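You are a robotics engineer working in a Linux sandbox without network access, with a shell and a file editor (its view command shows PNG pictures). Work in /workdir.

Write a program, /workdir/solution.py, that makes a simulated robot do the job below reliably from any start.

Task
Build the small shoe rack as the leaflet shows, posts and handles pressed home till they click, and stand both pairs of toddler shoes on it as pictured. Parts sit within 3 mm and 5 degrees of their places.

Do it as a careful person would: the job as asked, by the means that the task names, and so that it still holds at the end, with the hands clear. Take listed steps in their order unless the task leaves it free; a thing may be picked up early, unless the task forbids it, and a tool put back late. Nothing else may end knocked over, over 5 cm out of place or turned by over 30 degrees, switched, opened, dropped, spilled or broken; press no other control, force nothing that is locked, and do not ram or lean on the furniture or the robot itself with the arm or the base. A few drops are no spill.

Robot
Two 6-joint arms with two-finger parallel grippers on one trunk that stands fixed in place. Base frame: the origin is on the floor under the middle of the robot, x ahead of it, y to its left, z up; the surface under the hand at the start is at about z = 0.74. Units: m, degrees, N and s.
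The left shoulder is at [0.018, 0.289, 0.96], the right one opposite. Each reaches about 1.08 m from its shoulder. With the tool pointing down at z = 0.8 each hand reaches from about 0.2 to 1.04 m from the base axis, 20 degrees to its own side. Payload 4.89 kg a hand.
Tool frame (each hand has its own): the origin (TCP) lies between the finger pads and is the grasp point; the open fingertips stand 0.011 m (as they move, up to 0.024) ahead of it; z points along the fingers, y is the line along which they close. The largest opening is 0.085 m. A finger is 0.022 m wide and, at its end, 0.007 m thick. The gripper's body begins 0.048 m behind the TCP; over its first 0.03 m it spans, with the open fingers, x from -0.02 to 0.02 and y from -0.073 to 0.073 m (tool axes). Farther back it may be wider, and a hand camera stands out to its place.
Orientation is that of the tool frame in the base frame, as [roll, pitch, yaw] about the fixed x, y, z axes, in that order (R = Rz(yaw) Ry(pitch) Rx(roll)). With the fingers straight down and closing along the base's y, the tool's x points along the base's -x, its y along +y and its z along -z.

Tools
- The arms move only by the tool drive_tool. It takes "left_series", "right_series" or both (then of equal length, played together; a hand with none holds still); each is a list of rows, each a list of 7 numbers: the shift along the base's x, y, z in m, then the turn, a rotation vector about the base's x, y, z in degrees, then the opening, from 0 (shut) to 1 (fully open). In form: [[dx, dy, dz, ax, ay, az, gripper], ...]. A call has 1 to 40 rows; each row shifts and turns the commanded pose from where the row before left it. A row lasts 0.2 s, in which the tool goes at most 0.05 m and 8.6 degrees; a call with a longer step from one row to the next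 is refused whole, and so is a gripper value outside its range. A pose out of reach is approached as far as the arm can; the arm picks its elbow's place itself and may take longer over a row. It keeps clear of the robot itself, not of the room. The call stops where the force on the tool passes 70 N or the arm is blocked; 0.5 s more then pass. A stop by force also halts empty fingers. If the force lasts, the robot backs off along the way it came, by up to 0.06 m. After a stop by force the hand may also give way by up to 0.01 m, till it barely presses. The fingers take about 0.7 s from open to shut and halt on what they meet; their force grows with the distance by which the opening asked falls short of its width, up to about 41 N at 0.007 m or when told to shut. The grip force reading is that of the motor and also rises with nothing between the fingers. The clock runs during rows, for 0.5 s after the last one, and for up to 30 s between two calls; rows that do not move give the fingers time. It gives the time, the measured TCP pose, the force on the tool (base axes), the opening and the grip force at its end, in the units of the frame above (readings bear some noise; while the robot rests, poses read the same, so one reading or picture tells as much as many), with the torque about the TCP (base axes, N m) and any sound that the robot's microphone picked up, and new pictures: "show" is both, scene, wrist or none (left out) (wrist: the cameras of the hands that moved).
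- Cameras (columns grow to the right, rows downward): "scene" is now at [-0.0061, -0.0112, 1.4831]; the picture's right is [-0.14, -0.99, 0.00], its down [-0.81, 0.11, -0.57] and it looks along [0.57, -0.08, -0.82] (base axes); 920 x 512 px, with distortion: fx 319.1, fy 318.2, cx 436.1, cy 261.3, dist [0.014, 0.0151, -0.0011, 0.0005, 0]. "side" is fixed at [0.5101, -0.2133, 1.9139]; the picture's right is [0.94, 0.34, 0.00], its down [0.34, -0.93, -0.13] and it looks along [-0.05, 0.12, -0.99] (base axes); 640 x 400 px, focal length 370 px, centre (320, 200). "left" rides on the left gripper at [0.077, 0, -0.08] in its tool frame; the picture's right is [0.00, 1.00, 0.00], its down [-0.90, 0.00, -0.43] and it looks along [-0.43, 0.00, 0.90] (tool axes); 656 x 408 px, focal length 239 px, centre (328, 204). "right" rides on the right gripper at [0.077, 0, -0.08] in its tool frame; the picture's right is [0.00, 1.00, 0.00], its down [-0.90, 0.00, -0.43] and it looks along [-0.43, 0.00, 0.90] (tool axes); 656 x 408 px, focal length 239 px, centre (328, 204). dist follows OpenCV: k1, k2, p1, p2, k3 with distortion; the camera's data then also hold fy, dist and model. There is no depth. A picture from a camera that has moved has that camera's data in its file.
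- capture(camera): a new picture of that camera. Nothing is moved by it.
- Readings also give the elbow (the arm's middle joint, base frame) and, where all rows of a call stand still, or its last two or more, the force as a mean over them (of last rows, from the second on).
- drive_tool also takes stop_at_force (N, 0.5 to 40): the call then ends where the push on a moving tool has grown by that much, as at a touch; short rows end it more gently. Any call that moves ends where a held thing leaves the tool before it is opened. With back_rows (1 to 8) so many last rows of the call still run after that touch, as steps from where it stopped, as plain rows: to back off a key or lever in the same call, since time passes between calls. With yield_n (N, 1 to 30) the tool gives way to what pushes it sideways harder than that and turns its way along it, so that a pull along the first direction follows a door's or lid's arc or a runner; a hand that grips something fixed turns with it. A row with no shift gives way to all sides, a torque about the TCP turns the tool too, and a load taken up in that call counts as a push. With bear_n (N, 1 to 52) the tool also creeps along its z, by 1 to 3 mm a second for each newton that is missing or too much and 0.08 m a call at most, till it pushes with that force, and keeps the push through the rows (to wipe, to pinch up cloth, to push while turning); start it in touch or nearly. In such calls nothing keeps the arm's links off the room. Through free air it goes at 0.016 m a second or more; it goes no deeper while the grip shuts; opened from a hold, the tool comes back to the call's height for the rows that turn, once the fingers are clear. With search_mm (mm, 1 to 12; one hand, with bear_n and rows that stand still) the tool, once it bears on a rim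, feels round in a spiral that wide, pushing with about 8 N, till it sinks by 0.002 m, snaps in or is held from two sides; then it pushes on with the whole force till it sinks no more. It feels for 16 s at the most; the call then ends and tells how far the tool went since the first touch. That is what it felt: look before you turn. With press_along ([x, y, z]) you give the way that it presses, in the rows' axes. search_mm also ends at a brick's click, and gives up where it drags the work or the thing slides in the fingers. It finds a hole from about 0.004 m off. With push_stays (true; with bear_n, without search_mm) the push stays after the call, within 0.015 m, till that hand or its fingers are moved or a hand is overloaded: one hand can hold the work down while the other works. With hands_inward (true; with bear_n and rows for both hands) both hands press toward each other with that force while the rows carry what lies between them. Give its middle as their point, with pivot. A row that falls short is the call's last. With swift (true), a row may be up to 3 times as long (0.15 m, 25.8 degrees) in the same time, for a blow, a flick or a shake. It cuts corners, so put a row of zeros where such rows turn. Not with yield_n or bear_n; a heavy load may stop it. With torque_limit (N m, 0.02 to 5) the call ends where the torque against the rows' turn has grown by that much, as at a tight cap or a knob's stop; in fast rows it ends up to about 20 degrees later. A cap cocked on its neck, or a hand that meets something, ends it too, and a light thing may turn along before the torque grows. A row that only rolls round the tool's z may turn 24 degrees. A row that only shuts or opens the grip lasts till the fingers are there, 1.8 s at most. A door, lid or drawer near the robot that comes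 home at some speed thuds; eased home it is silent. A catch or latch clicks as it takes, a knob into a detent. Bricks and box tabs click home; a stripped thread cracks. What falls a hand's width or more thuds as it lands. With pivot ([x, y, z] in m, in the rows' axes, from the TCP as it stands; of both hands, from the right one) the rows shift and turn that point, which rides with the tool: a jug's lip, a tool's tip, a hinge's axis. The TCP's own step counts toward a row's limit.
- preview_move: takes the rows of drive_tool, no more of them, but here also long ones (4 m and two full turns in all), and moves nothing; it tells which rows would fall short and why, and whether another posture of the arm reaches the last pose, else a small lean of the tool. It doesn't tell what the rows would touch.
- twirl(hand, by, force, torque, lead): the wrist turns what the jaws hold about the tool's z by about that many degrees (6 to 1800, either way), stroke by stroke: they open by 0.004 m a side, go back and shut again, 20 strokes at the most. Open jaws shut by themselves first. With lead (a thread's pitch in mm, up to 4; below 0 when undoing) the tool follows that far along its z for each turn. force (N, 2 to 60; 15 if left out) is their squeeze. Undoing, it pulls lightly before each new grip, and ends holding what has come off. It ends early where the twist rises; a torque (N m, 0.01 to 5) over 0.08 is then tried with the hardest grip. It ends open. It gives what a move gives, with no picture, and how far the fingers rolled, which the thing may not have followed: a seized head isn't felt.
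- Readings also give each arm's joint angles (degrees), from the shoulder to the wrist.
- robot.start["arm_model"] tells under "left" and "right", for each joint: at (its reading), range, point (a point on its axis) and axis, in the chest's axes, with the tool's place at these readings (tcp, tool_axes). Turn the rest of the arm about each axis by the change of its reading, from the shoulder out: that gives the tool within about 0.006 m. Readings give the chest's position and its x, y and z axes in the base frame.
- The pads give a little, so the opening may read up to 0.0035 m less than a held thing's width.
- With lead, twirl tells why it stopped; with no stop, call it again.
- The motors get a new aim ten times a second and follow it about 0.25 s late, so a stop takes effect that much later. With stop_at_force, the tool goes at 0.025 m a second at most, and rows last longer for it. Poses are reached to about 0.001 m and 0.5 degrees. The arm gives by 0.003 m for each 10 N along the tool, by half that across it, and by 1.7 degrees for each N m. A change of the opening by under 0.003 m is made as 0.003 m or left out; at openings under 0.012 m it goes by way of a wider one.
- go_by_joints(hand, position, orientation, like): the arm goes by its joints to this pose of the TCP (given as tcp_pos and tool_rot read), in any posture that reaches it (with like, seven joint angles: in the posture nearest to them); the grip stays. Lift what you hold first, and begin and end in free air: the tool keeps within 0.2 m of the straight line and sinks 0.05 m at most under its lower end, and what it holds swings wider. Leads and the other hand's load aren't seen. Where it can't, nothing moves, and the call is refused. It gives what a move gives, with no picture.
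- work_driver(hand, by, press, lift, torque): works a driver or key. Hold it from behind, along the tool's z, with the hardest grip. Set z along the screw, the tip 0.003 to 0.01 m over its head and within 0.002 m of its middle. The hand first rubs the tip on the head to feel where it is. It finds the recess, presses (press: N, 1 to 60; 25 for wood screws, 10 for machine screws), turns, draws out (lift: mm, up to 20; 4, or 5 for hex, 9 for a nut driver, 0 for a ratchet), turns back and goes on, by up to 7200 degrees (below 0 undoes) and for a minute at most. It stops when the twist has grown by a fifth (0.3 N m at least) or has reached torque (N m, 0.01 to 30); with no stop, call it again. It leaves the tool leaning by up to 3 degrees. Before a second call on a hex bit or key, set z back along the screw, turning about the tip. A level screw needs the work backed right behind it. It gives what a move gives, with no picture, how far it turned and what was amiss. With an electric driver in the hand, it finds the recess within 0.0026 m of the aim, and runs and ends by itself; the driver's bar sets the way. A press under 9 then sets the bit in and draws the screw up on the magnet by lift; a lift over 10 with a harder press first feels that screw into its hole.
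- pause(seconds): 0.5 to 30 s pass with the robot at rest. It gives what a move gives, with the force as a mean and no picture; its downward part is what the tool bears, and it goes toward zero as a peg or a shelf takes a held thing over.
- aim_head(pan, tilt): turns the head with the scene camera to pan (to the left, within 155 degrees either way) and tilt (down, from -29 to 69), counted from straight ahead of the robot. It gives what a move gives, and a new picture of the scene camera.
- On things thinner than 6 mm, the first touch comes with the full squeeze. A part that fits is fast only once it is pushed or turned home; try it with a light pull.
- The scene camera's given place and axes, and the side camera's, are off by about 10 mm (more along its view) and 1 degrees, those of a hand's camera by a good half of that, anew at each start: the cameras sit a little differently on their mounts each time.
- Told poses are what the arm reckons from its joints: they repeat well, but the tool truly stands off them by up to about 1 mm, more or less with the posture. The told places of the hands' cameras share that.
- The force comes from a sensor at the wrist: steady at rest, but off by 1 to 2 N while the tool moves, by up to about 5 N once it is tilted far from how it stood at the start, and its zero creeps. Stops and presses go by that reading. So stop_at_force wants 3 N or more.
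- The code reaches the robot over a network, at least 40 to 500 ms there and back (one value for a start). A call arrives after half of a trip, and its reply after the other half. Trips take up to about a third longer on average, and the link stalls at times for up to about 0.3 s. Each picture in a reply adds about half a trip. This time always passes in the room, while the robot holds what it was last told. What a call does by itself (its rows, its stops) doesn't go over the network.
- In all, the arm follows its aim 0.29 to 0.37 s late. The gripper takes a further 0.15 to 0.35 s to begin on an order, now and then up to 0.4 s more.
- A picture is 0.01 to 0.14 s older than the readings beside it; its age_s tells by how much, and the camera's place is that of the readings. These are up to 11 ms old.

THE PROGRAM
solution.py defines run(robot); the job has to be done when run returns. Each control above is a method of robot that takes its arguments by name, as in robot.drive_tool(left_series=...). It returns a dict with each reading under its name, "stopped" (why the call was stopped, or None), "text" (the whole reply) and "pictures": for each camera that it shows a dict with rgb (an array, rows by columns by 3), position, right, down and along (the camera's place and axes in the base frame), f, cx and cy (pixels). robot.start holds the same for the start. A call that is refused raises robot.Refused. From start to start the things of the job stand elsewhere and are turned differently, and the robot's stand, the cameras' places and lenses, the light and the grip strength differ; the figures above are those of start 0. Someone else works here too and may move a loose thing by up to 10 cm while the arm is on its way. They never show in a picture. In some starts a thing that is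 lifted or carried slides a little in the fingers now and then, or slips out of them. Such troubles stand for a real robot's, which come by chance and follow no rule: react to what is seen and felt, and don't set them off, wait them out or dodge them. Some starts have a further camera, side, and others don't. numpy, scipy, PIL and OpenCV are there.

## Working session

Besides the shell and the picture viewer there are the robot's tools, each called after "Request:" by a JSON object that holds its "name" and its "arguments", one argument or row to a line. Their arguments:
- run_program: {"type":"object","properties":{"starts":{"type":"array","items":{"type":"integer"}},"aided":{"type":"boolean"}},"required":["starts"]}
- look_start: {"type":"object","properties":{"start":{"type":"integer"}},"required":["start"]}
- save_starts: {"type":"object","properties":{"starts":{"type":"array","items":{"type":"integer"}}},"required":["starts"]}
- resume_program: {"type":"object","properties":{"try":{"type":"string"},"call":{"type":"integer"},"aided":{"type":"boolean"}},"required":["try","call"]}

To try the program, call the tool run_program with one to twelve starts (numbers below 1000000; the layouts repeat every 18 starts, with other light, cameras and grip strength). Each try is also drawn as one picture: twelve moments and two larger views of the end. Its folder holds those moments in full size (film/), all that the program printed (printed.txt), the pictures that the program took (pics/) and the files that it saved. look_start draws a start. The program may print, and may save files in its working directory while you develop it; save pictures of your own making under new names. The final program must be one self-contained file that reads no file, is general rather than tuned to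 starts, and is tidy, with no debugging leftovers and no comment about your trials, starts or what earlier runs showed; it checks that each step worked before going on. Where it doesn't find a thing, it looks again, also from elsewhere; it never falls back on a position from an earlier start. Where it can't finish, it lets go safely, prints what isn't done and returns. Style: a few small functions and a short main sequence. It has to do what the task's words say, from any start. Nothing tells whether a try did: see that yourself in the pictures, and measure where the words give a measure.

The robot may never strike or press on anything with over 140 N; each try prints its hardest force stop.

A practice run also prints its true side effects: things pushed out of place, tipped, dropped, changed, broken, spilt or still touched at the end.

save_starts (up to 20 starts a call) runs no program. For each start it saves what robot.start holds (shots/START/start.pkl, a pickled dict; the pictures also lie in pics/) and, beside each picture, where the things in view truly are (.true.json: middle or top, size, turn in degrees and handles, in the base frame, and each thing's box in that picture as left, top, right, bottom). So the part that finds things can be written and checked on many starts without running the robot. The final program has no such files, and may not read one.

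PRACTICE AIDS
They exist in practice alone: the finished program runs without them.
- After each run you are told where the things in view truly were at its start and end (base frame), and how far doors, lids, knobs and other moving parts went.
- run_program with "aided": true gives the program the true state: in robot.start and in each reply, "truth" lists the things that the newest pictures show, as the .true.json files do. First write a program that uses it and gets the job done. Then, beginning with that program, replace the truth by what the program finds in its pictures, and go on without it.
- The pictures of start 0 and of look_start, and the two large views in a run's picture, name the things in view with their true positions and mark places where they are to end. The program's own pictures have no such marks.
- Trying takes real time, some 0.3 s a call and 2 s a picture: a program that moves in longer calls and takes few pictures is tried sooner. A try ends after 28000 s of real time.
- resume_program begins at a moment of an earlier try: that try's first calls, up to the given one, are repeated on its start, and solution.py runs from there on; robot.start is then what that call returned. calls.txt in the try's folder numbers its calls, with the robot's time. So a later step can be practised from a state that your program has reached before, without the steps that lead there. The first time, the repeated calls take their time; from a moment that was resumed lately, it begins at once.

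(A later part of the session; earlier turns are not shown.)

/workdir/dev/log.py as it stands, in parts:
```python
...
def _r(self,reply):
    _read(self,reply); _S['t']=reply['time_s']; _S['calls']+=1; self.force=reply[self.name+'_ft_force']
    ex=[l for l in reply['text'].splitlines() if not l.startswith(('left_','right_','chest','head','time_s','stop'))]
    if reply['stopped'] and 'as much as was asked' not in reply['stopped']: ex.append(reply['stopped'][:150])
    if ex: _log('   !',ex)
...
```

Request:
{"name": "run_program", "arguments": {
  "starts": [0,1,2,3,4,5,7,8,12,13,15,16],
  "aided": true
}}

```text
start 0: the program ran to its end; ended at 808 s after 329 calls; force stops 0; side effects: none; picture: runs/012_start0/film.png
truly, at the start (base frame, m): bottom tier middle [0.638, -0.065, 0.767], turned -90.0 degrees; end rail middle [0.46, 0.021, 0.773], turned 100.0 degrees; end rail middle [0.453, 0.118, 0.773], turned -90.0 degrees; shelf rod middle [0.548, -0.316, 0.763], turned 0.0 degrees; shelf rod middle [0.548, -0.358, 0.763], turned 0.0 degrees; shelf rod middle [0.548, -0.4, 0.763], turned 0.0 degrees; shelf rod middle [0.548, -0.442, 0.763], turned 0.0 degrees; shelf rod middle [0.548, -0.484, 0.763], turned 0.0 degrees; left pink toddler shoe middle [0.638, 0.21, 0.783], turned 4.0 degrees; right pink toddler shoe middle [0.434, 0.355, 0.783], turned 170.0 degrees; left teal toddler shoe middle [0.657, 0.396, 0.781], turned 30.0 degrees; right teal toddler shoe middle [0.404, 0.201, 0.783], turned 21.0 degrees; rack post middle [0.412, -0.029, 0.812], turned -90.0 degrees; rack post middle [0.484, -0.029, 0.812], turned -90.0 degrees; rack post middle [0.412, -0.101, 0.812], turned -90.0 degrees; rack post middle [0.484,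 -0.101, 0.812], turned -90.0 degrees
truly, at the end (base frame, m): bottom tier middle [0.638, -0.065, 0.767], turned -90.0 degrees; end rail middle [0.639, -0.23, 0.89], turned -90.0 degrees; end rail middle [0.638, 0.1, 0.89], turned 90.0 degrees; shelf rod middle [0.699, -0.065, 0.899], turned 90.0 degrees; shelf rod middle [0.669, -0.064, 0.898], turned -90.0 degrees; shelf rod middle [0.639, -0.064, 0.898], turned -90.0 degrees; shelf rod middle [0.609, -0.063, 0.898], turned -90.0 degrees; shelf rod middle [0.579, -0.065, 0.898], turned 90.0 degrees; left pink toddler shoe middle [0.64, 0.043, 0.937], turned -1.0 degrees; right pink toddler shoe middle [0.641, -0.024, 0.937], turned 0.0 degrees; left teal toddler shoe middle [0.641, -0.105, 0.937], turned 1.0 degrees; right teal toddler shoe middle [0.641, -0.173, 0.937], turned 0.0 degrees; rack post middle [0.578, 0.1, 0.824], turned -91.0 degrees; rack post middle [0.698, 0.1, 0.824], turned -81.0 degrees; rack post middle [0.578, -0.23, 0.824], turned -90.0 degrees; rack post middle [0.698, -0.23, 0.824], turned -92.0 degrees
rod: stopped in row 5 (right hand): the held thing left the tool; the commanded pose is now the measured one; looking again

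start 1: the program ran to its end; ended at 728 s after 351 calls; force stops 0; side effects: none; picture: runs/012_start1/film.png
truly, at the start (base frame, m): bottom tier middle [0.715, -0.055, 0.767], turned -91.0 degrees; end rail middle [0.503, 0.1, 0.773], turned -90.0 degrees; end rail middle [0.503, 0.168, 0.773], turned -90.0 degrees; shelf rod middle [0.598, -0.266, 0.763], turned 0.0 degrees; shelf rod middle [0.598, -0.308, 0.763], turned 0.0 degrees; shelf rod middle [0.598, -0.35, 0.763], turned 0.0 degrees; shelf rod middle [0.598, -0.392, 0.763], turned 0.0 degrees; shelf rod middle [0.598, -0.434, 0.763], turned 0.0 degrees; left pink toddler shoe middle [0.688, 0.26, 0.783], turned 4.0 degrees; right pink toddler shoe middle [0.466, 0.35, 0.783], turned 8.0 degrees; left teal toddler shoe middle [0.702, 0.446, 0.781], turned 14.0 degrees; right teal toddler shoe middle [0.513, 0.261, 0.783], turned 7.0 degrees; rack post middle [0.462, 0.021, 0.812], turned -90.0 degrees; rack post middle [0.534, 0.021, 0.812], turned -90.0 degrees; rack post middle [0.462, -0.051, 0.812], turned -90.0 degrees; rack post middle [0.534, -0.051, 0.812], turned -90.0 degrees
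truly, at the end (base frame, m): bottom tier middle [0.712, -0.054, 0.767], turned -91.0 degrees; end rail middle [0.709, -0.219, 0.89], turned -91.0 degrees; end rail middle [0.716, 0.111, 0.89], turned 89.0 degrees; shelf rod middle [0.773, -0.056, 0.898], turned -91.0 degrees; shelf rod middle [0.742, -0.055, 0.898], turned 89.0 degrees; shelf rod middle [0.598, -0.35, 0.763], turned 0.0 degrees; shelf rod middle [0.598, -0.392, 0.763], turned 0.0 degrees; shelf rod middle [0.598, -0.434, 0.763], turned 0.0 degrees; left pink toddler shoe middle [0.688, 0.26, 0.783], turned 4.0 degrees; right pink toddler shoe middle [0.466, 0.35, 0.783], turned 8.0 degrees; left teal toddler shoe middle [0.701, 0.448, 0.781], turned 11.0 degrees; right teal toddler shoe middle [0.513, 0.261, 0.783], turned 7.0 degrees; rack post middle [0.649, -0.217, 0.824], turned -98.0 degrees; rack post middle [0.775, 0.11, 0.824], turned -94.0 degrees; rack post middle [0.769, -0.22, 0.824], turned -90.0 degrees; rack post middle [0.655, 0.113, 0.824], turned -95.0 degrees
post: stopped in row 4 (right hand): the held thing left the tool; the commanded pose is now the measured one; looking again
end rail: the end rail has moved; looking again
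rod: the fingers met something on their way round the rod; looking again
rod: the fingers met something on their way round the rod; looking again
rod: the fingers met something on their way round the rod; looking again
rod: the fingers met something on their way round the rod; looking again
Stopped: the rod could not be put in its place. Not done: rod, rod, rod, rod, handle, handle, left pink shoe, right pink shoe, left teal shoe, right teal shoe

start 2: the program ran to its end; ended at 652 s after 270 calls; force stops 0; side effects: none; picture: runs/012_start2/film.png
truly, at the start (base frame, m): bottom tier middle [0.588, -0.065, 0.767], turned -90.0 degrees; end rail middle [0.403, 0.05, 0.773], turned -90.0 degrees; end rail middle [0.403, 0.118, 0.773], turned -90.0 degrees; shelf rod middle [0.498, -0.316, 0.763], turned 0.0 degrees; shelf rod middle [0.498, -0.358, 0.763], turned 0.0 degrees; shelf rod middle [0.498, -0.4, 0.763], turned 0.0 degrees; shelf rod middle [0.498, -0.442, 0.763], turned 0.0 degrees; shelf rod middle [0.498, -0.484, 0.763], turned 0.0 degrees; left pink toddler shoe middle [0.588, 0.21, 0.783], turned 4.0 degrees; right pink toddler shoe middle [0.424, 0.341, 0.783], turned -80.0 degrees; left teal toddler shoe middle [0.624, 0.406, 0.78], turned -100.0 degrees; right teal toddler shoe middle [0.405, 0.219, 0.783], turned 7.0 degrees; rack post middle [0.362, -0.029, 0.812], turned -90.0 degrees; rack post middle [0.434, -0.029, 0.812], turned -90.0 degrees; rack post middle [0.362, -0.101, 0.812], turned -90.0 degrees; rack post middle [0.434, -0.101, 0.812], turned -90.0 degrees
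truly, at the end (base frame, m): bottom tier middle [0.589, -0.073, 0.767], turned -92.0 degrees; end rail middle [0.584, -0.238, 0.89], turned -91.0 degrees; end rail middle [0.405, 0.133, 0.763], turned -86.0 degrees; shelf rod middle [0.498, -0.316, 0.763], turned 0.0 degrees; shelf rod middle [0.498, -0.358, 0.763], turned 0.0 degrees; shelf rod middle [0.498, -0.4, 0.763], turned 0.0 degrees; shelf rod middle [0.498, -0.442, 0.763], turned 0.0 degrees; shelf rod middle [0.498, -0.484, 0.763], turned 0.0 degrees; left pink toddler shoe middle [0.588, 0.21, 0.783], turned 4.0 degrees; right pink toddler shoe middle [0.424, 0.341, 0.783], turned -80.0 degrees; left teal toddler shoe middle [0.624, 0.406, 0.78], turned -100.0 degrees; right teal toddler shoe middle [0.405, 0.219, 0.783], turned 7.0 degrees; rack post middle [0.534, 0.094, 0.824], turned -90.0 degrees; rack post middle [0.654, 0.09, 0.824], turned -90.0 degrees; rack post middle [0.525, -0.236, 0.824], turned -93.0 degrees; rack post middle [0.644, -0.24, 0.824], turned -89.0 degrees
end rail: stopped in row 6 (right hand): the held thing left the tool; the commanded pose is now the measured one; looking again
end rail: the fingers met something on their way round the end rail; looking again
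end rail: the fingers met something on their way round the end rail; looking again
end rail: the fingers met something on their way round the end rail; looking again
end rail: the fingers met something on their way round the end rail; looking again
end rail: the fingers met something on their way round the end rail; looking again
end rail: the fingers met something on their way round the end rail; looking again
end rail: the fingers met something on their way round the end rail; looking again
Stopped: the end rail could not be put in its place. Not done: end rail, rod, rod, rod, rod, rod, handle, handle, left pink shoe, right pink shoe, left teal shoe, right teal shoe

start 3: the program ran to its end; ended at 843 s after 289 calls; force stops 0; side effects: none; picture: runs/012_start3/film.png
truly, at the start (base frame, m): bottom tier middle [0.638, -0.065, 0.767], turned -90.0 degrees; end rail middle [0.453, 0.05, 0.773], turned -90.0 degrees; end rail middle [0.437, 0.118, 0.773], turned -113.0 degrees; shelf rod middle [0.548, -0.316, 0.763], turned 0.0 degrees; shelf rod middle [0.548, -0.358, 0.763], turned 0.0 degrees; shelf rod middle [0.548, -0.4, 0.763], turned 0.0 degrees; shelf rod middle [0.548, -0.442, 0.763], turned 0.0 degrees; shelf rod middle [0.548, -0.484, 0.763], turned 0.0 degrees; left pink toddler shoe middle [0.638, 0.21, 0.783], turned 4.0 degrees; right pink toddler shoe middle [0.416, 0.329, 0.783], turned 155.0 degrees; left teal toddler shoe middle [0.602, 0.413, 0.778], turned -20.0 degrees; right teal toddler shoe middle [0.416, 0.212, 0.783], turned -174.0 degrees; rack post middle [0.412, -0.029, 0.812], turned -90.0 degrees; rack post middle [0.484, -0.029, 0.812], turned -90.0 degrees; rack post middle [0.412, -0.101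, 0.812], turned -90.0 degrees; rack post middle [0.484, -0.101, 0.812], turned -90.0 degrees
truly, at the end (base frame, m): bottom tier middle [0.638, -0.065, 0.767], turned -90.0 degrees; end rail middle [0.453, 0.05, 0.773], turned -90.0 degrees; end rail middle [0.437, 0.118, 0.773], turned -113.0 degrees; shelf rod middle [0.548, -0.316, 0.763], turned 0.0 degrees; shelf rod middle [0.548, -0.358, 0.763], turned 0.0 degrees; shelf rod middle [0.548, -0.4, 0.763], turned 0.0 degrees; shelf rod middle [0.548, -0.442, 0.763], turned 0.0 degrees; shelf rod middle [0.548, -0.484, 0.763], turned 0.0 degrees; left pink toddler shoe middle [0.638, 0.21, 0.783], turned 4.0 degrees; right pink toddler shoe middle [0.416, 0.329, 0.783], turned 155.0 degrees; left teal toddler shoe middle [0.602, 0.413, 0.778], turned -20.0 degrees; right teal toddler shoe middle [0.416, 0.212, 0.783], turned -174.0 degrees; rack post middle [0.698, 0.1, 0.824], turned -87.0 degrees; rack post middle [0.578, 0.1, 0.824], turned -98.0 degrees; rack post middle [0.615, 0.126, 0.758], turned -93.0 degrees; rack post middle [0.698, -0.23, 0.824], turned -88.0 degrees
post: no post is to be seen; looking again
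post: no post is to be seen; looking again
post: stopped in row 15 (left hand): the held thing left the tool; the commanded pose is now the measured one; looking again
post: no post is within grasp; looking again
post: no post is within grasp; looking again
post: no post is within grasp; looking again
post: no post is within grasp; looking again
post: no post is within grasp; looking again
post: no post is within grasp; looking again
post: no post is within grasp; looking again
post: no post is within grasp; looking again
post: no post is within grasp; looking again
post: no post is within grasp; looking again
Stopped: the post could not be put in its place. Not done: post, end rail, end rail, rod, rod, rod, rod, rod, handle, handle, left pink shoe, right pink shoe, left teal shoe, right teal shoe

start 4: the program ran to its end; ended at 562 s after 218 calls; force stops 0; side effects: none; picture: runs/012_start4/film.png
truly, at the start (base frame, m): bottom tier middle [0.588, 0.035, 0.767], turned -90.0 degrees; end rail middle [0.365, 0.156, 0.773], turned -76.0 degrees; end rail middle [0.418, 0.235, 0.773], turned -99.0 degrees; shelf rod middle [0.498, -0.216, 0.763], turned 0.0 degrees; shelf rod middle [0.498, -0.258, 0.763], turned 0.0 degrees; shelf rod middle [0.498, -0.3, 0.763], turned 0.0 degrees; shelf rod middle [0.498, -0.342, 0.763], turned 0.0 degrees; shelf rod middle [0.498, -0.384, 0.763], turned 0.0 degrees; left pink toddler shoe middle [0.588, 0.31, 0.783], turned 4.0 degrees; right pink toddler shoe middle [0.419, 0.463, 0.783], turned 131.0 degrees; left teal toddler shoe middle [0.618, 0.442, 0.783], turned -132.0 degrees; right teal toddler shoe middle [0.405, 0.317, 0.783], turned 174.0 degrees; rack post middle [0.362, 0.071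, 0.812], turned -90.0 degrees; rack post middle [0.434, 0.071, 0.812], turned -90.0 degrees; rack post middle [0.362, -0.001, 0.812], turned -90.0 degrees; rack post middle [0.434, -0.001, 0.812], turned -90.0 degrees
truly, at the end (base frame, m): bottom tier middle [0.588, 0.035, 0.767], turned -90.0 degrees; end rail middle [0.588, -0.13, 0.89], turned -90.0 degrees; end rail middle [0.589, 0.2, 0.89], turned 90.0 degrees; shelf rod middle [0.648, 0.035, 0.898], turned 90.0 degrees; shelf rod middle [0.498, -0.258, 0.763], turned 0.0 degrees; shelf rod middle [0.498, -0.3, 0.763], turned 0.0 degrees; shelf rod middle [0.498, -0.342, 0.763], turned 0.0 degrees; shelf rod middle [0.498, -0.384, 0.763], turned 0.0 degrees; left pink toddler shoe middle [0.588, 0.31, 0.783], turned 4.0 degrees; right pink toddler shoe middle [0.419, 0.463, 0.783], turned 131.0 degrees; left teal toddler shoe middle [0.618, 0.442, 0.783], turned -132.0 degrees; right teal toddler shoe middle [0.405, 0.317, 0.783], turned 173.0 degrees; rack post middle [0.528, 0.2, 0.824], turned -91.0 degrees; rack post middle [0.648, 0.2, 0.824], turned -86.0 degrees; rack post middle [0.528, -0.13, 0.824], turned -91.0 degrees; rack post middle [0.648, -0.13, 0.824], turned -91.0 degrees
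Stopped: the rod could not be put in its place. Not done: rod, rod, rod, rod, rod, handle, handle, left pink shoe, right pink shoe, left teal shoe, right teal shoe

start 5: the program ran to its end; ended at 674 s after 295 calls; force stops 0; side effects: none; picture: runs/012_start5/film.png
truly, at the start (base frame, m): bottom tier middle [0.692, -0.009, 0.767], turned -91.0 degrees; end rail middle [0.469, 0.12, 0.773], turned -91.0 degrees; end rail middle [0.51, 0.177, 0.773], turned -91.0 degrees; shelf rod middle [0.597, -0.259, 0.763], turned -1.0 degrees; shelf rod middle [0.597, -0.301, 0.763], turned -1.0 degrees; shelf rod middle [0.596, -0.343, 0.763], turned -1.0 degrees; shelf rod middle [0.595, -0.385, 0.763], turned -1.0 degrees; shelf rod middle [0.595, -0.427, 0.763], turned -1.0 degrees; left pink toddler shoe middle [0.697, 0.265, 0.783], turned 3.0 degrees; right pink toddler shoe middle [0.494, 0.411, 0.783], turned -87.0 degrees; left teal toddler shoe middle [0.742, 0.418, 0.783], turned 22.0 degrees; right teal toddler shoe middle [0.522, 0.269, 0.783], turned 6.0 degrees; rack post middle [0.466, 0.031, 0.812], turned -91.0 degrees; rack post middle [0.538, 0.029, 0.812], turned -91.0 degrees; rack post middle [0.465, -0.041, 0.812], turned -91.0 degrees; rack post middle [0.537, -0.043, 0.812], turned -91.0 degrees
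truly, at the end (base frame, m): bottom tier middle [0.692, -0.009, 0.767], turned -91.0 degrees; end rail middle [0.689, -0.175, 0.89], turned -91.0 degrees; end rail middle [0.696, 0.155, 0.89], turned 89.0 degrees; shelf rod middle [0.754, -0.015, 0.905], turned 90.0 degrees; shelf rod middle [0.597, -0.301, 0.763], turned -1.0 degrees; shelf rod middle [0.596, -0.343, 0.763], turned -1.0 degrees; shelf rod middle [0.595, -0.385, 0.763], turned -1.0 degrees; shelf rod middle [0.595, -0.427, 0.763], turned -1.0 degrees; left pink toddler shoe middle [0.697, 0.265, 0.783], turned 3.0 degrees; right pink toddler shoe middle [0.495, 0.411, 0.783], turned -87.0 degrees; left teal toddler shoe middle [0.742, 0.418, 0.783], turned 22.0 degrees; right teal toddler shoe middle [0.522, 0.269, 0.783], turned 6.0 degrees; rack post middle [0.635, 0.157, 0.824], turned -92.0 degrees; rack post middle [0.755, 0.155, 0.824], turned -95.0 degrees; rack post middle [0.629, -0.173, 0.824], turned -90.0 degrees; rack post middle [0.749, -0.175, 0.824], turned -94.0 degrees
rod: the rod won't go in; looking again
rod: the rod won't go in; looking again
rod: stopped in row 3 (right hand): the held thing left the tool; the commanded pose is now the measured one; looking again
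rod: the rod has moved; looking again
rod: the rod is no longer where it was; looking again
Stopped: the rod could not be put in its place. Not done: rod, rod, rod, rod, rod, handle, handle, left pink shoe, right pink shoe, left teal shoe, right teal shoe

start 7: the program ran to its end; ended at 782 s after 322 calls; force stops 0; side effects: none; picture: runs/012_start7/film.png
truly, at the start (base frame, m): bottom tier middle [0.543, -0.052, 0.767], turned -89.0 degrees; end rail middle [0.357, 0.06, 0.773], turned -89.0 degrees; end rail middle [0.356, 0.128, 0.773], turned -89.0 degrees; shelf rod middle [0.457, -0.304, 0.763], turned 1.0 degrees; shelf rod middle [0.457, -0.346, 0.763], turned 1.0 degrees; shelf rod middle [0.458, -0.388, 0.763], turned 1.0 degrees; shelf rod middle [0.458, -0.43, 0.763], turned 1.0 degrees; shelf rod middle [0.459, -0.472, 0.763], turned 1.0 degrees; left pink toddler shoe middle [0.539, 0.222, 0.783], turned 5.0 degrees; right pink toddler shoe middle [0.358, 0.356, 0.783], turned -134.0 degrees; left teal toddler shoe middle [0.588, 0.363, 0.783], turned 7.0 degrees; right teal toddler shoe middle [0.364, 0.221, 0.783], turned 8.0 degrees; rack post middle [0.317, -0.019, 0.812], turned -89.0 degrees; rack post middle [0.389, -0.018, 0.812], turned -89.0 degrees; rack post middle [0.318, -0.091, 0.812], turned -89.0 degrees; rack post middle [0.39, -0.09, 0.812], turned -89.0 degrees
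truly, at the end (base frame, m): bottom tier middle [0.536, -0.059, 0.767], turned -86.0 degrees; end rail middle [0.547, -0.223, 0.89], turned -86.0 degrees; end rail middle [0.526, 0.106, 0.89], turned 94.0 degrees; shelf rod middle [0.596, -0.056, 0.898], turned -86.0 degrees; shelf rod middle [0.567, -0.058, 0.899], turned -86.0 degrees; shelf rod middle [0.458, -0.388, 0.763], turned 1.0 degrees; shelf rod middle [0.458, -0.43, 0.763], turned 1.0 degrees; shelf rod middle [0.459, -0.472, 0.763], turned 1.0 degrees; left pink toddler shoe middle [0.539, 0.222, 0.783], turned 5.0 degrees; right pink toddler shoe middle [0.358, 0.356, 0.783], turned -134.0 degrees; left teal toddler shoe middle [0.589, 0.363, 0.783], turned 7.0 degrees; right teal toddler shoe middle [0.364, 0.221, 0.783], turned 8.0 degrees; rack post middle [0.466, 0.102, 0.824], turned -78.0 degrees; rack post middle [0.586, 0.11, 0.824], turned -84.0 degrees; rack post middle [0.487, -0.227, 0.824], turned -85.0 degrees; rack post middle [0.606, -0.22, 0.824], turned -86.0 degrees
end rail: stopped in row 9 (right hand): the held thing left the tool; the commanded pose is now the measured one; looking again
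rod: stopped in row 4 (left hand): the held thing left the tool; the commanded pose is now the measured one; looking again
rod: the fingers met something on their way round the rod; looking again
rod: the rod won't go in; looking again
rod: the fingers met something on their way round the rod; looking again
Stopped: the rod could not be put in its place. Not done: rod, rod, rod, rod, handle, handle, left pink shoe, right pink shoe, left teal shoe, right teal shoe

start 8: the program ran to its end; ended at 802 s after 383 calls; force stops 0; side effects: none; picture: runs/012_start8/film.png
truly, at the start (base frame, m): bottom tier middle [0.688, 0.035, 0.767], turned -90.0 degrees; end rail middle [0.503, 0.15, 0.773], turned -90.0 degrees; end rail middle [0.472, 0.209, 0.773], turned 107.0 degrees; shelf rod middle [0.598, -0.216, 0.763], turned 0.0 degrees; shelf rod middle [0.598, -0.258, 0.763], turned 0.0 degrees; shelf rod middle [0.598, -0.3, 0.763], turned 0.0 degrees; shelf rod middle [0.598, -0.342, 0.763], turned 0.0 degrees; shelf rod middle [0.598, -0.384, 0.763], turned 0.0 degrees; left pink toddler shoe middle [0.688, 0.31, 0.783], turned 4.0 degrees; right pink toddler shoe middle [0.473, 0.445, 0.783], turned 114.0 degrees; left teal toddler shoe middle [0.693, 0.447, 0.783], turned 179.0 degrees; right teal toddler shoe middle [0.513, 0.31, 0.783], turned 7.0 degrees; rack post middle [0.462, 0.071, 0.812], turned -90.0 degrees; rack post middle [0.534, 0.071, 0.812], turned -90.0 degrees; rack post middle [0.462, -0.001, 0.812], turned -90.0 degrees; rack post middle [0.534, -0.001, 0.812], turned -90.0 degrees
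truly, at the end (base frame, m): bottom tier middle [0.688, 0.034, 0.767], turned -90.0 degrees; end rail middle [0.688, -0.131, 0.89], turned -90.0 degrees; end rail middle [0.689, 0.199, 0.89], turned 90.0 degrees; shelf rod middle [0.748, 0.028, 0.905], turned -90.0 degrees; shelf rod middle [0.718, 0.034, 0.899], turned 90.0 degrees; shelf rod middle [0.688, 0.034, 0.898], turned 90.0 degrees; shelf rod middle [0.658, 0.034, 0.898], turned 90.0 degrees; shelf rod middle [0.629, 0.034, 0.898], turned 90.0 degrees; left pink toddler shoe middle [0.688, 0.31, 0.783], turned 4.0 degrees; right pink toddler shoe middle [0.473, 0.445, 0.783], turned 114.0 degrees; left teal toddler shoe middle [0.693, 0.447, 0.783], turned 179.0 degrees; right teal toddler shoe middle [0.513, 0.31, 0.783], turned 7.0 degrees; rack post middle [0.628, 0.199, 0.824], turned -91.0 degrees; rack post middle [0.748, 0.199, 0.824], turned -92.0 degrees; rack post middle [0.628, -0.131, 0.824], turned -90.0 degrees; rack post middle [0.748, -0.131, 0.824], turned -92.0 degrees
end rail: the end rail has moved; looking again
Stopped: the handle could not be put in its place. Not done: handle, handle, left pink shoe, right pink shoe, left teal shoe, right teal shoe

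start 12: the program ran to its end; ended at 580 s after 221 calls; force stops 0; side effects: none; picture: runs/012_start12/film.png
truly, at the start (base frame, m): bottom tier middle [0.641, 0.041, 0.767], turned -90.0 degrees; end rail middle [0.441, 0.132, 0.773], turned -72.0 degrees; end rail middle [0.456, 0.223, 0.773], turned -90.0 degrees; shelf rod middle [0.552, -0.211, 0.763], turned 0.0 degrees; shelf rod middle [0.552, -0.253, 0.763], turned 0.0 degrees; shelf rod middle [0.552, -0.295, 0.763], turned 0.0 degrees; shelf rod middle [0.552, -0.337, 0.763], turned 0.0 degrees; shelf rod middle [0.552, -0.379, 0.763], turned 0.0 degrees; left pink toddler shoe middle [0.641, 0.315, 0.783], turned 4.0 degrees; right pink toddler shoe middle [0.438, 0.496, 0.783], turned 68.0 degrees; left teal toddler shoe middle [0.634, 0.517, 0.779], turned 99.0 degrees; right teal toddler shoe middle [0.416, 0.33, 0.783], turned 179.0 degrees; rack post middle [0.415, 0.076, 0.812], turned -90.0 degrees; rack post middle [0.487, 0.076, 0.812], turned -90.0 degrees; rack post middle [0.415, 0.004, 0.812], turned -90.0 degrees; rack post middle [0.487, 0.004, 0.812], turned -90.0 degrees
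truly, at the end (base frame, m): bottom tier middle [0.642, 0.041, 0.767], turned -90.0 degrees; end rail middle [0.643, -0.124, 0.89], turned -90.0 degrees; end rail middle [0.642, 0.206, 0.89], turned 90.0 degrees; shelf rod middle [0.703, 0.042, 0.898], turned 90.0 degrees; shelf rod middle [0.552, -0.253, 0.763], turned 0.0 degrees; shelf rod middle [0.552, -0.295, 0.763], turned 0.0 degrees; shelf rod middle [0.552, -0.337, 0.763], turned 0.0 degrees; shelf rod middle [0.552, -0.379, 0.763], turned 0.0 degrees; left pink toddler shoe middle [0.641, 0.315, 0.783], turned 4.0 degrees; right pink toddler shoe middle [0.433, 0.516, 0.779], turned 87.0 degrees; left teal toddler shoe middle [0.637, 0.521, 0.778], turned 97.0 degrees; right teal toddler shoe middle [0.416, 0.33, 0.783], turned 179.0 degrees; rack post middle [0.581, 0.205, 0.824], turned -90.0 degrees; rack post middle [0.701, 0.206, 0.824], turned -91.0 degrees; rack post middle [0.582, -0.125, 0.824], turned -89.0 degrees; rack post middle [0.702, -0.124, 0.824], turned -90.0 degrees
Stopped: the rod could not be put in its place. Not done: rod, rod, rod, rod, rod, handle, handle, left pink shoe, right pink shoe, left teal shoe, right teal shoe

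start 13: the program ran to its end; ended at 781 s after 310 calls; force stops 0; side effects: none; picture: runs/012_start13/film.png
truly, at the start (base frame, m): bottom tier middle [0.543, -0.087, 0.767], turned -89.0 degrees; end rail middle [0.366, -0.006, 0.773], turned 94.0 degrees; end rail middle [0.357, 0.094, 0.773], turned -89.0 degrees; shelf rod middle [0.456, -0.339, 0.763], turned 1.0 degrees; shelf rod middle [0.456, -0.381, 0.763], turned 1.0 degrees; shelf rod middle [0.457, -0.423, 0.763], turned 1.0 degrees; shelf rod middle [0.457, -0.465, 0.763], turned 1.0 degrees; shelf rod middle [0.458, -0.507, 0.763], turned 1.0 degrees; left pink toddler shoe middle [0.424, 0.389, 0.778], turned -180.0 degrees; right pink toddler shoe middle [0.365, 0.287, 0.783], turned -5.0 degrees; left teal toddler shoe middle [0.516, 0.237, 0.783], turned 117.0 degrees; right teal toddler shoe middle [0.348, 0.18, 0.783], turned 161.0 degrees; rack post middle [0.317, -0.053, 0.812], turned -89.0 degrees; rack post middle [0.389, -0.052, 0.812], turned -89.0 degrees; rack post middle [0.318, -0.125, 0.812], turned -89.0 degrees; rack post middle [0.39, -0.124, 0.812], turned -89.0 degrees
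truly, at the end (base frame, m): bottom tier middle [0.544, -0.087, 0.767], turned -90.0 degrees; end rail middle [0.546, -0.252, 0.89], turned -90.0 degrees; end rail middle [0.543, 0.078, 0.89], turned 90.0 degrees; shelf rod middle [0.605, -0.086, 0.898], turned -90.0 degrees; shelf rod middle [0.575, -0.086, 0.898], turned -90.0 degrees; shelf rod middle [0.545, -0.087, 0.898], turned -90.0 degrees; shelf rod middle [0.515, -0.087, 0.898], turned -90.0 degrees; shelf rod middle [0.485, -0.088, 0.899], turned -90.0 degrees; left pink toddler shoe middle [0.546, 0.021, 0.937], turned -1.0 degrees; right pink toddler shoe middle [0.546, -0.046, 0.937], turned 1.0 degrees; left teal toddler shoe middle [0.547, -0.127, 0.937], turned 0.0 degrees; right teal toddler shoe middle [0.547, -0.194, 0.937], turned 3.0 degrees; rack post middle [0.483, 0.078, 0.824], turned -88.0 degrees; rack post middle [0.603, 0.079, 0.824], turned -88.0 degrees; rack post middle [0.485, -0.252, 0.824], turned -95.0 degrees; rack post middle [0.605, -0.251, 0.824], turned -92.0 degrees
right pink shoe: the right pink shoe is no longer where it was; looking again

start 15: the program ran to its end; ended at 676 s after 298 calls; force stops 0; side effects: none; picture: runs/012_start15/film.png
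truly, at the start (base frame, m): bottom tier middle [0.739, 0.05, 0.767], turned -89.0 degrees; end rail middle [0.553, 0.163, 0.773], turned -89.0 degrees; end rail middle [0.552, 0.231, 0.773], turned -89.0 degrees; shelf rod middle [0.652, -0.202, 0.763], turned 1.0 degrees; shelf rod middle [0.653, -0.244, 0.763], turned 1.0 degrees; shelf rod middle [0.653, -0.286, 0.763], turned 1.0 degrees; shelf rod middle [0.654, -0.328, 0.763], turned 1.0 degrees; shelf rod middle [0.654, -0.37, 0.763], turned 1.0 degrees; left pink toddler shoe middle [0.736, 0.325, 0.783], turned 5.0 degrees; right pink toddler shoe middle [0.493, 0.48, 0.783], turned 35.0 degrees; left teal toddler shoe middle [0.771, 0.516, 0.78], turned 88.0 degrees; right teal toddler shoe middle [0.56, 0.324, 0.783], turned 8.0 degrees; rack post middle [0.513, 0.084, 0.812], turned -89.0 degrees; rack post middle [0.585, 0.085, 0.812], turned -89.0 degrees; rack post middle [0.513, 0.012, 0.812], turned -89.0 degrees; rack post middle [0.585, 0.013, 0.812], turned -89.0 degrees
truly, at the end (base frame, m): bottom tier middle [0.739, 0.05, 0.767], turned -89.0 degrees; end rail middle [0.742, -0.115, 0.89], turned -89.0 degrees; end rail middle [0.738, 0.215, 0.89], turned 91.0 degrees; shelf rod middle [0.8, 0.051, 0.898], turned -89.0 degrees; shelf rod middle [0.77, 0.049, 0.898], turned -89.0 degrees; shelf rod middle [0.74, 0.049, 0.898], turned -89.0 degrees; shelf rod middle [0.71, 0.049, 0.898], turned -89.0 degrees; shelf rod middle [0.68, 0.05, 0.899], turned -89.0 degrees; left pink toddler shoe middle [0.741, 0.158, 0.937], turned 0.0 degrees; right pink toddler shoe middle [0.741, 0.091, 0.937], turned 0.0 degrees; left teal toddler shoe middle [0.743, 0.009, 0.937], turned 1.0 degrees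; right teal toddler shoe middle [0.744, -0.057, 0.937], turned 2.0 degrees; rack post middle [0.677, 0.214, 0.824], turned -83.0 degrees; rack post middle [0.797, 0.216, 0.824], turned -90.0 degrees; rack post middle [0.682, -0.116, 0.824], turned -93.0 degrees; rack post middle [0.802, -0.114, 0.824], turned -89.0 degrees
end rail: the end rail has moved; looking again

start 16: the program ran to its end; ended at 790 s after 298 calls; force stops 0; side effects: none; picture: runs/012_start16/film.png
truly, at the start (base frame, m): bottom tier middle [0.685, 0.037, 0.767], turned -89.0 degrees; end rail middle [0.484, 0.162, 0.773], turned 90.0 degrees; end rail middle [0.498, 0.217, 0.773], turned -89.0 degrees; shelf rod middle [0.599, -0.216, 0.763], turned 1.0 degrees; shelf rod middle [0.599, -0.258, 0.763], turned 1.0 degrees; shelf rod middle [0.6, -0.3, 0.763], turned 1.0 degrees; shelf rod middle [0.6, -0.342, 0.763], turned 1.0 degrees; shelf rod middle [0.601, -0.384, 0.763], turned 1.0 degrees; left pink toddler shoe middle [0.682, 0.311, 0.783], turned 5.0 degrees; right pink toddler shoe middle [0.479, 0.461, 0.783], turned -110.0 degrees; left teal toddler shoe middle [0.665, 0.461, 0.783], turned -24.0 degrees; right teal toddler shoe middle [0.507, 0.31, 0.783], turned 8.0 degrees; rack post middle [0.459, 0.07, 0.812], turned -89.0 degrees; rack post middle [0.531, 0.071, 0.812], turned -89.0 degrees; rack post middle [0.46, -0.002, 0.812], turned -89.0 degrees; rack post middle [0.532, -0.001, 0.812], turned -89.0 degrees
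truly, at the end (base frame, m): bottom tier middle [0.686, 0.037, 0.767], turned -89.0 degrees; end rail middle [0.688, -0.128, 0.89], turned -89.0 degrees; end rail middle [0.684, 0.202, 0.89], turned 91.0 degrees; shelf rod middle [0.746, 0.039, 0.898], turned -89.0 degrees; shelf rod middle [0.716, 0.038, 0.898], turned -89.0 degrees; shelf rod middle [0.686, 0.038, 0.898], turned -89.0 degrees; shelf rod middle [0.656, 0.038, 0.898], turned -89.0 degrees; shelf rod middle [0.626, 0.037, 0.898], turned -89.0 degrees; left pink toddler shoe middle [0.687, 0.144, 0.937], turned 0.0 degrees; right pink toddler shoe middle [0.687, 0.078, 0.937], turned 0.0 degrees; left teal toddler shoe middle [0.689, -0.004, 0.937], turned 0.0 degrees; right teal toddler shoe middle [0.688, -0.07, 0.937], turned 3.0 degrees; rack post middle [0.623, 0.201, 0.824], turned -85.0 degrees; rack post middle [0.743, 0.202, 0.824], turned -87.0 degrees; rack post middle [0.628, -0.129, 0.824], turned -88.0 degrees; rack post middle [0.748, -0.128, 0.824], turned -88.0 degrees
```

```bash
cd /workdir; for s in 4 12; do echo == $s; sed -n '/MOVE rod/,$p' runs/012_start$s/log.txt | grep -v "confirm rack" | head -14 | cut -c1-130; done; echo == 1;  sed -n '/MOVE rod/,$p' runs/012_start1/log.txt | grep -v "confirm rack\|confirm rod .*, " | sed -n 9,34p | cut -c1-130; echo == 5;  sed -n '/MOVE rod/,$p' runs/012_start5/log.txt | grep -v "confirm rod .*, "| head -22 | cut -c1-130
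```

```text
== 4
[111 t280] MOVE rod right 0.5 [ -89.6 -251.4   12.9] l0y0 l0y-90 
[112 t286]    ! ["right joints allow a turn about the tool's z of: [160.0, -180.0]"]
[113 t286]   confirm rod [36] True 0.95 err [-0.7 -0.3  0.5] 0.1 tilt 0/0
[114 t289]    ! ["right joints allow a turn about the tool's z of: [160.0, -180.0]"]
[115 t289]   confirm rod [37] True 0.97 err [-1.5 -0.7  0.5] 0.1 tilt 0/0
[115 t289]   confirm rod [36, 37] True 0.98 err [-1.2 -0.7  0.5] 0.1 tilt 0/0
[116 t294]    ! ["right joints allow a turn about the tool's z of: [160.0, -180.0]"]
[117 t295]    ! ["right joints allow a turn about the tool's z of: [160.0, -180.0]"]
[117 t295]   picked w10.9 [ 0.4 -0.8  0.5]
[118 t300]    ! ["right joints allow a turn about the tool's z of: [50.0, -290.0]"]
[119 t300]   inhand 38 [0.  0.2 0.1] [-0.   0.  -0.1] 0.95 err [-1.3  1.6 -0.2] 0.3 tilt 0/1
[120 t304]    ! ["right joints allow a turn about the tool's z of: [50.0, -290.0]"]
[120 t304]   lower 4 gap -0.6 [0.3, -0.2, 0.9]
[120 t304]   seat True  [0.3, -0.2, 0.9]
== 12
[111 t290] MOVE rod right 0.5 [ -88.8 -251.5   12.9] l0y0 l0y-90 
[112 t296]    ! ["right joints allow a turn about the tool's z of: [160.0, -180.0]"]
[113 t296]   confirm rod [36] True 0.95 err [ 0.7 -0.1  2.5] 0.3 tilt 0/0
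[114 t299]    ! ["right joints allow a turn about the tool's z of: [160.0, -180.0]"]
[115 t299]   confirm rod [37] True 0.97 err [-1.8 -0.5  2.5] 0.3 tilt 0/0
[115 t299]   confirm rod [36, 37] True 0.97 err [-1.  -0.5  2.5] 0.3 tilt 0/0
[116 t304]    ! ["right joints allow a turn about the tool's z of: [160.0, -180.0]"]
[117 t306]    ! ["right joints allow a turn about the tool's z of: [160.0, -180.0]"]
[117 t306]   picked w10.7 [0.5 0.6 0.3]
[118 t311]    ! ["right joints allow a turn about the tool's z of: [60.0, -290.0]"]
[119 t311]   inhand 38 [-0.  -1.7  0.4] [ 0.  -0.2 -0.2] 0.97 err [-1.2  0.4  2.5] 0.4 tilt 0/0
[120 t315]    ! ["right joints allow a turn about the tool's z of: [60.0, -290.0]"]
[120 t315]   lower 4 gap 0.2 [0.0, 0.0, 1.3]
[120 t315]   seat True  [0.0, 0.0, 1.3]
== 1
[163 t354]   picked w10.4 [-0.1 -0.   0.4]
[164 t358]    ! ["right joints allow a turn about the tool's z of: [240.0, -100.0]"]
[165 t358]   inhand 54 [ 0.  -0.2 -0.1] [ 0.   0.1 -0. ] 0.97 err [-0.1  0.   1.2] 0.1 tilt 0/0
[166 t361]    ! ["right joints allow a turn about the tool's z of: [250.0, -100.0]"]
[166 t361]   lower 4 gap 0.1 [-0.1, -0.1, 0.6]
[166 t361]   seat True  [-0.1, -0.1, 0.6]
[167 t363]    ! ["right joints allow a turn about the tool's z of: [250.0, -100.0]"]
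[168 t364]    ! ["right joints allow a turn about the tool's z of: [250.0, -100.0]"]
[169 t368]    ! ["right joints allow a turn about the tool's z of: [150.0, -190.0]"]
[170 t368]   confirm rod [55] True 0.95 err [ 2.6  0.1 -3.8] -0.8 tilt 4/0
[170 t368]   in_place False [-0.  -2.4 -5.2] [ 3.4 -1.7 -0.7]
[170 t368] MOVE rod right 1.2 [ 59.4  -0.1 142.7] l4y88 l0y89 
[171 t374]    ! ["right joints allow a turn about the tool's z of: [240.0, -100.0]"]
[172 t374]   confirm rod [56] True 0.90 err [ 0.2  0.2 -3.8] -0.2 tilt 4/0
[173 t376]    ! ["right joints allow a turn about the tool's z of: [240.0, -100.0]"]
[174 t376]   confirm rod [57] True 0.94 err [ 0.2  0.4 -3.8] -0.1 tilt 4/0
[175 t380]    ! ["right joints allow a turn about the tool's z of: [240.0, -100.0]"]
[176 t382]    ! ["right joints allow a turn about the tool's z of: [240.0, -100.0]"]
[176 t382]   picked w10.4 [1.3 1.  0.8]
[177 t384]    ! ["right joints allow a turn about the tool's z of: [240.0, -100.0]"]
[178 t384]   inhand 58 [ 0.1 -1.  -1.6] [0.  0.4 0. ] 0.97 err [ 0.7  6.8 -2.8] 0.0 tilt 0/4
[179 t387]    ! ["right joints allow a turn about the tool's z of: [240.0, -100.0]"]
[179 t387]   lower 4 gap 2.2 [-0.1, -0.1, 0.8]
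[180 t389]    ! ["right joints allow a turn about the tool's z of: [240.0, -100.0]"]
[180 t389]   lower 15 gap 2.2 [-0.3, -0.2, 1.3]
[180 t389]   seat True  [-0.3, -0.2, 1.3]
== 5
[113 t278] MOVE rod right 0.8 [ -95.6 -249.2   12.9] l0y-1 l0y89 
[114 t284]    ! ["left joints allow a turn about the tool's z of: [150.0, -190.0]"]
[115 t288]    ! ["right joints allow a turn about the tool's z of: [170.0, -180.0]"]
[116 t288]   confirm rod [36] True 0.95 err [0.2 1.  2.1] -0.2 tilt 0/0
[117 t291]    ! ["right joints allow a turn about the tool's z of: [170.0, -180.0]"]
[118 t291]   confirm rod [37] True 0.97 err [-1.3  1.7  2.1] -0.2 tilt 0/0
[119 t295]    ! ["right joints allow a turn about the tool's z of: [170.0, -180.0]"]
[120 t296]    ! ["right joints allow a turn about the tool's z of: [170.0, -180.0]"]
[120 t296]   picked w10.7 [0.4 0.  0.3]
[121 t301]    ! ["right joints allow a turn about the tool's z of: [240.0, -100.0]"]
[122 t301]   inhand 38 [-0.   1.2  0.1] [-0.  -0.   0.1] 0.93 err [-1.2 -1.   2. ] -0.6 tilt 0/0
[122 t301]   confirm rack [38] True 0.95 err [-0.7  1.2  2.2] -0.2 tilt 0/0
[123 t305]    ! ["right joints allow a turn about the tool's z of: [240.0, -100.0]"]
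[123 t305]   lower 4 gap 0.2 [-0.9, -0.3, -0.1]
[123 t305]   seat True  [-0.9, -0.3, -0.1]
[124 t306]    ! ["right joints allow a turn about the tool's z of: [240.0, -100.0]"]
[125 t308]    ! ["right joints allow a turn about the tool's z of: [240.0, -100.0]"]
[126 t312]    ! ["right joints allow a turn about the tool's z of: [150.0, -190.0]"]
[127 t312]   confirm rack [39] True 0.99 err [0.1 0.8 2.2] -0.2 tilt 0/0
[127 t312]   confirm rod [39] True 0.96 err [ 4.6  2.6 -5.8] -0.5 tilt 1/0
[127 t312]   in_place False [-3.2  0.7 -9.5] [ 0.7  0.6 -0.3]
[127 t312] MOVE rod right 1.0 [ 66.    2.3 140. ] l1y88 l0y89 
```

```bash
cd /workdir && sed -i "s/'chest','head','time_s','stop'))\]/'chest','head','time_s','stop')) and 'joints allow' not in l]/" dev/log.py; cat > dev/lg.sh <<'EOF'
# lg.sh run from-pattern count
grep -v "joints allow a turn about the tool's z of: [^']*\"\]$" /workdir/runs/$1/log.txt | sed -n "/$2/,\$p" | grep -v "confirm rack.*True\|confirm .*[0-9], [0-9]*\] True" | sed 's/"\(left\|right\) joints allow[^"]*",* *//; s/array//g; s/  */ /g' | head -$3 | cut -c1-${4:-135}
EOF
echo == 8; sh dev/lg.sh 012_start8 "MOVE rod" 14;  sh dev/lg.sh 012_start8 "MOVE handle" 24; echo == 5;  sh dev/lg.sh 012_start5 "127 t312. MOVE" 22
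```

```text
== 8
[131 t279] MOVE rod left 0.5 [ -90.6 -251.4 12.9] l0y-0 l0y90 
[133 t284] confirm rod [44] True 0.95 err [ 0.3 -0.5 1.8] -0.1 tilt 0/0
[135 t286] confirm rod [45] True 0.97 err [-0.2 -0.2 1.8] -0.1 tilt 0/0
[137 t291] picked w10.8 [-0. 0.1 -0. ]
[139 t296] inhand 46 [-0.1 -0.1 -0. ] [ 0. -0.6 0.2] 0.94 err [-0.4 -0.6 1. ] -0.3 tilt 0/0
[140 t300] lower 4 gap -0.0 [-0.8, 0.2, -0.1]
[140 t300] seat True [-0.8, 0.2, -0.1]
[144 t306] confirm rod [47] True 0.97 err [ 2. 3.6 -1.5] -1.5 tilt 3/0
[144 t306] in_place False [ 3.2 -2.3 -2.7] [-1.5 2.3 -1.4]
[144 t306] MOVE rod left 1.1 [ 61.6 3. 144.7] l3y89 l0y90 
[146 t312] confirm rod [48] True 0.95 err [ 1. 3.6 -1.5] -0.8 tilt 3/0
[148 t315] confirm rod [49] True 0.95 err [ 0.7 3.7 -1.5] -0.6 tilt 3/0
[150 t320] picked w10.3 [-0.5 -0.5 -0.3]
[152 t322] inhand 50 [-0.1 0.1 -0.1] [-0. -0.3 0.1] 0.92 err [ 0.3 3.9 -1.9] -0.6 tilt 0/3
[238 t503] MOVE handle right 0.0 [-185.4 -183.1 23.9] l0y-0 l0y-0 
[240 t506] confirm handle [76] True 0.97 
[242 t508] confirm handle [77] True 0.98 
[244 t514] picked w11.5 [ 0.9 -0.1 0.1]
[246 t517] inhand 78 [ 0.2 -0.4 -0.2] [ 0. 1.1 -0. ] 0.88 
[247 t520] lower 4 gap 9.8 [-0.6, 0.4, 0.2]
[248 t522] lower 15 gap 8.9 [-0.7, 0.5, 1.7]
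[249 t539] ! ['the right tool went since the first touch: [-0.003, 0.0039, -0.0048]']
[250 t540] seat True [-4.5, -1.5, 23.0]
[254 t546] confirm handle [79] True 0.90 
[254 t546] in_place False [ 4.3 2.8 -0. ] [ 0. -0. 0.8]
[254 t546] MOVE handle right 0.0 [ 5.3 -162.7 179.1] l0y1 l0y-0 
[256 t548] confirm handle [80] True 0.91 
[258 t550] confirm handle [81] True 0.93 
[260 t556] picked w11.5 [0.3 0.3 0.5]
[262 t558] inhand 82 [-0.4 -1.2 -4. ] [0. 0.1 0.1] 0.85 
[263 t561] lower 4 gap 7.4 [-0.5, 0.7, -0.5]
[264 t562] lower 15 gap 5.4 [-0.7, 0.8, 1.3]
[265 t564] seat True [-1.8, 1.0, 22.6]
[269 t570] confirm handle [83] True 0.96 
[269 t570] in_place True [ 0.8 -1.1 -0. ] [-0. -0. 0.5]
[273 t578] press False
[273 t578] MOVE handle right 0.0 [ 0.1 -165.3 179.2] l0y0 l0y-0 
[275 t581] confirm handle [84] True 0.93 
== 5
[127 t312] MOVE rod right 1.0 [ 66. 2.3 140. ] l1y88 l0y89 
[129 t318] confirm rod [40] True 0.91 err [ 1.2 0.4 -5.8] -0.3 tilt 1/0
[131 t321] confirm rod [41] True 0.92 err [-1.6 0.5 -5.8] -0.2 tilt 1/0
[134 t328] picked w10.7 [1.2 0.1 2.1]
[136 t330] inhand 42 [0. 0.9 0.3] [-0. 0.1 0.2] 0.92 err [-0.6 1.3 3.6] -0.4 tilt 0/1
[137 t334] lower 4 gap 1.9 [-0.8, -0.1, 1.1]
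[137 t334] seat True [-0.8, -0.1, 1.1]
[141 t341] confirm rod [43] True 0.96 err [ 5. 2.2 -5.6] -1.3 tilt 2/0
[141 t341] in_place False [ 0.6 -6.5 -6.1] [ 0.3 -1.7 -1. ]
[141 t341] MOVE rod right 1.1 [ 65.4 -0.1 140.2] l2y88 l0y89 
[143 t347] confirm rod [44] True 0.91 err [ 1.7 2.3 -5.6] -0.6 tilt 2/0
[145 t350] confirm rod [45] True 0.97 err [-0.7 4.1 -5.6] -0.3 tilt 2/0
[147 t356] picked w10.5 [-0.3 -0. 0.6]
[149 t359] inhand 46 [-0. 1.1 -0.1] [-0. -0.1 -0.1] 0.80 err [-0.5 7.6 -6.3] -0.3 tilt 0/2
[150 t362] lower 4 gap -1.7 [-0.5, 0.4, 0.9]
[150 t362] seat True [-0.5, 0.4, 0.9]
[154 t370] confirm rod [47] True 0.96 err [ 7.3 7.5 -11.7] -1.2 tilt 4/2
[154 t370] in_place False [ 0.5 -7.4 -6.7] [ 1. 4. -1.]
[154 t370] MOVE rod right 1.4 [ 67.7 -0.8 141.1] l4y88 l0y89 
[156 t376] confirm rod [48] True 0.93 err [ 2.5 7.5 -11.7] -0.5 tilt 4/2
[158 t379] confirm rod [49] True 0.90 err [ -1.6 7.8 -11.7] 0.0 tilt 4/2
[160 t385] picked w10.7 [-0. 0.4 0.6]
```

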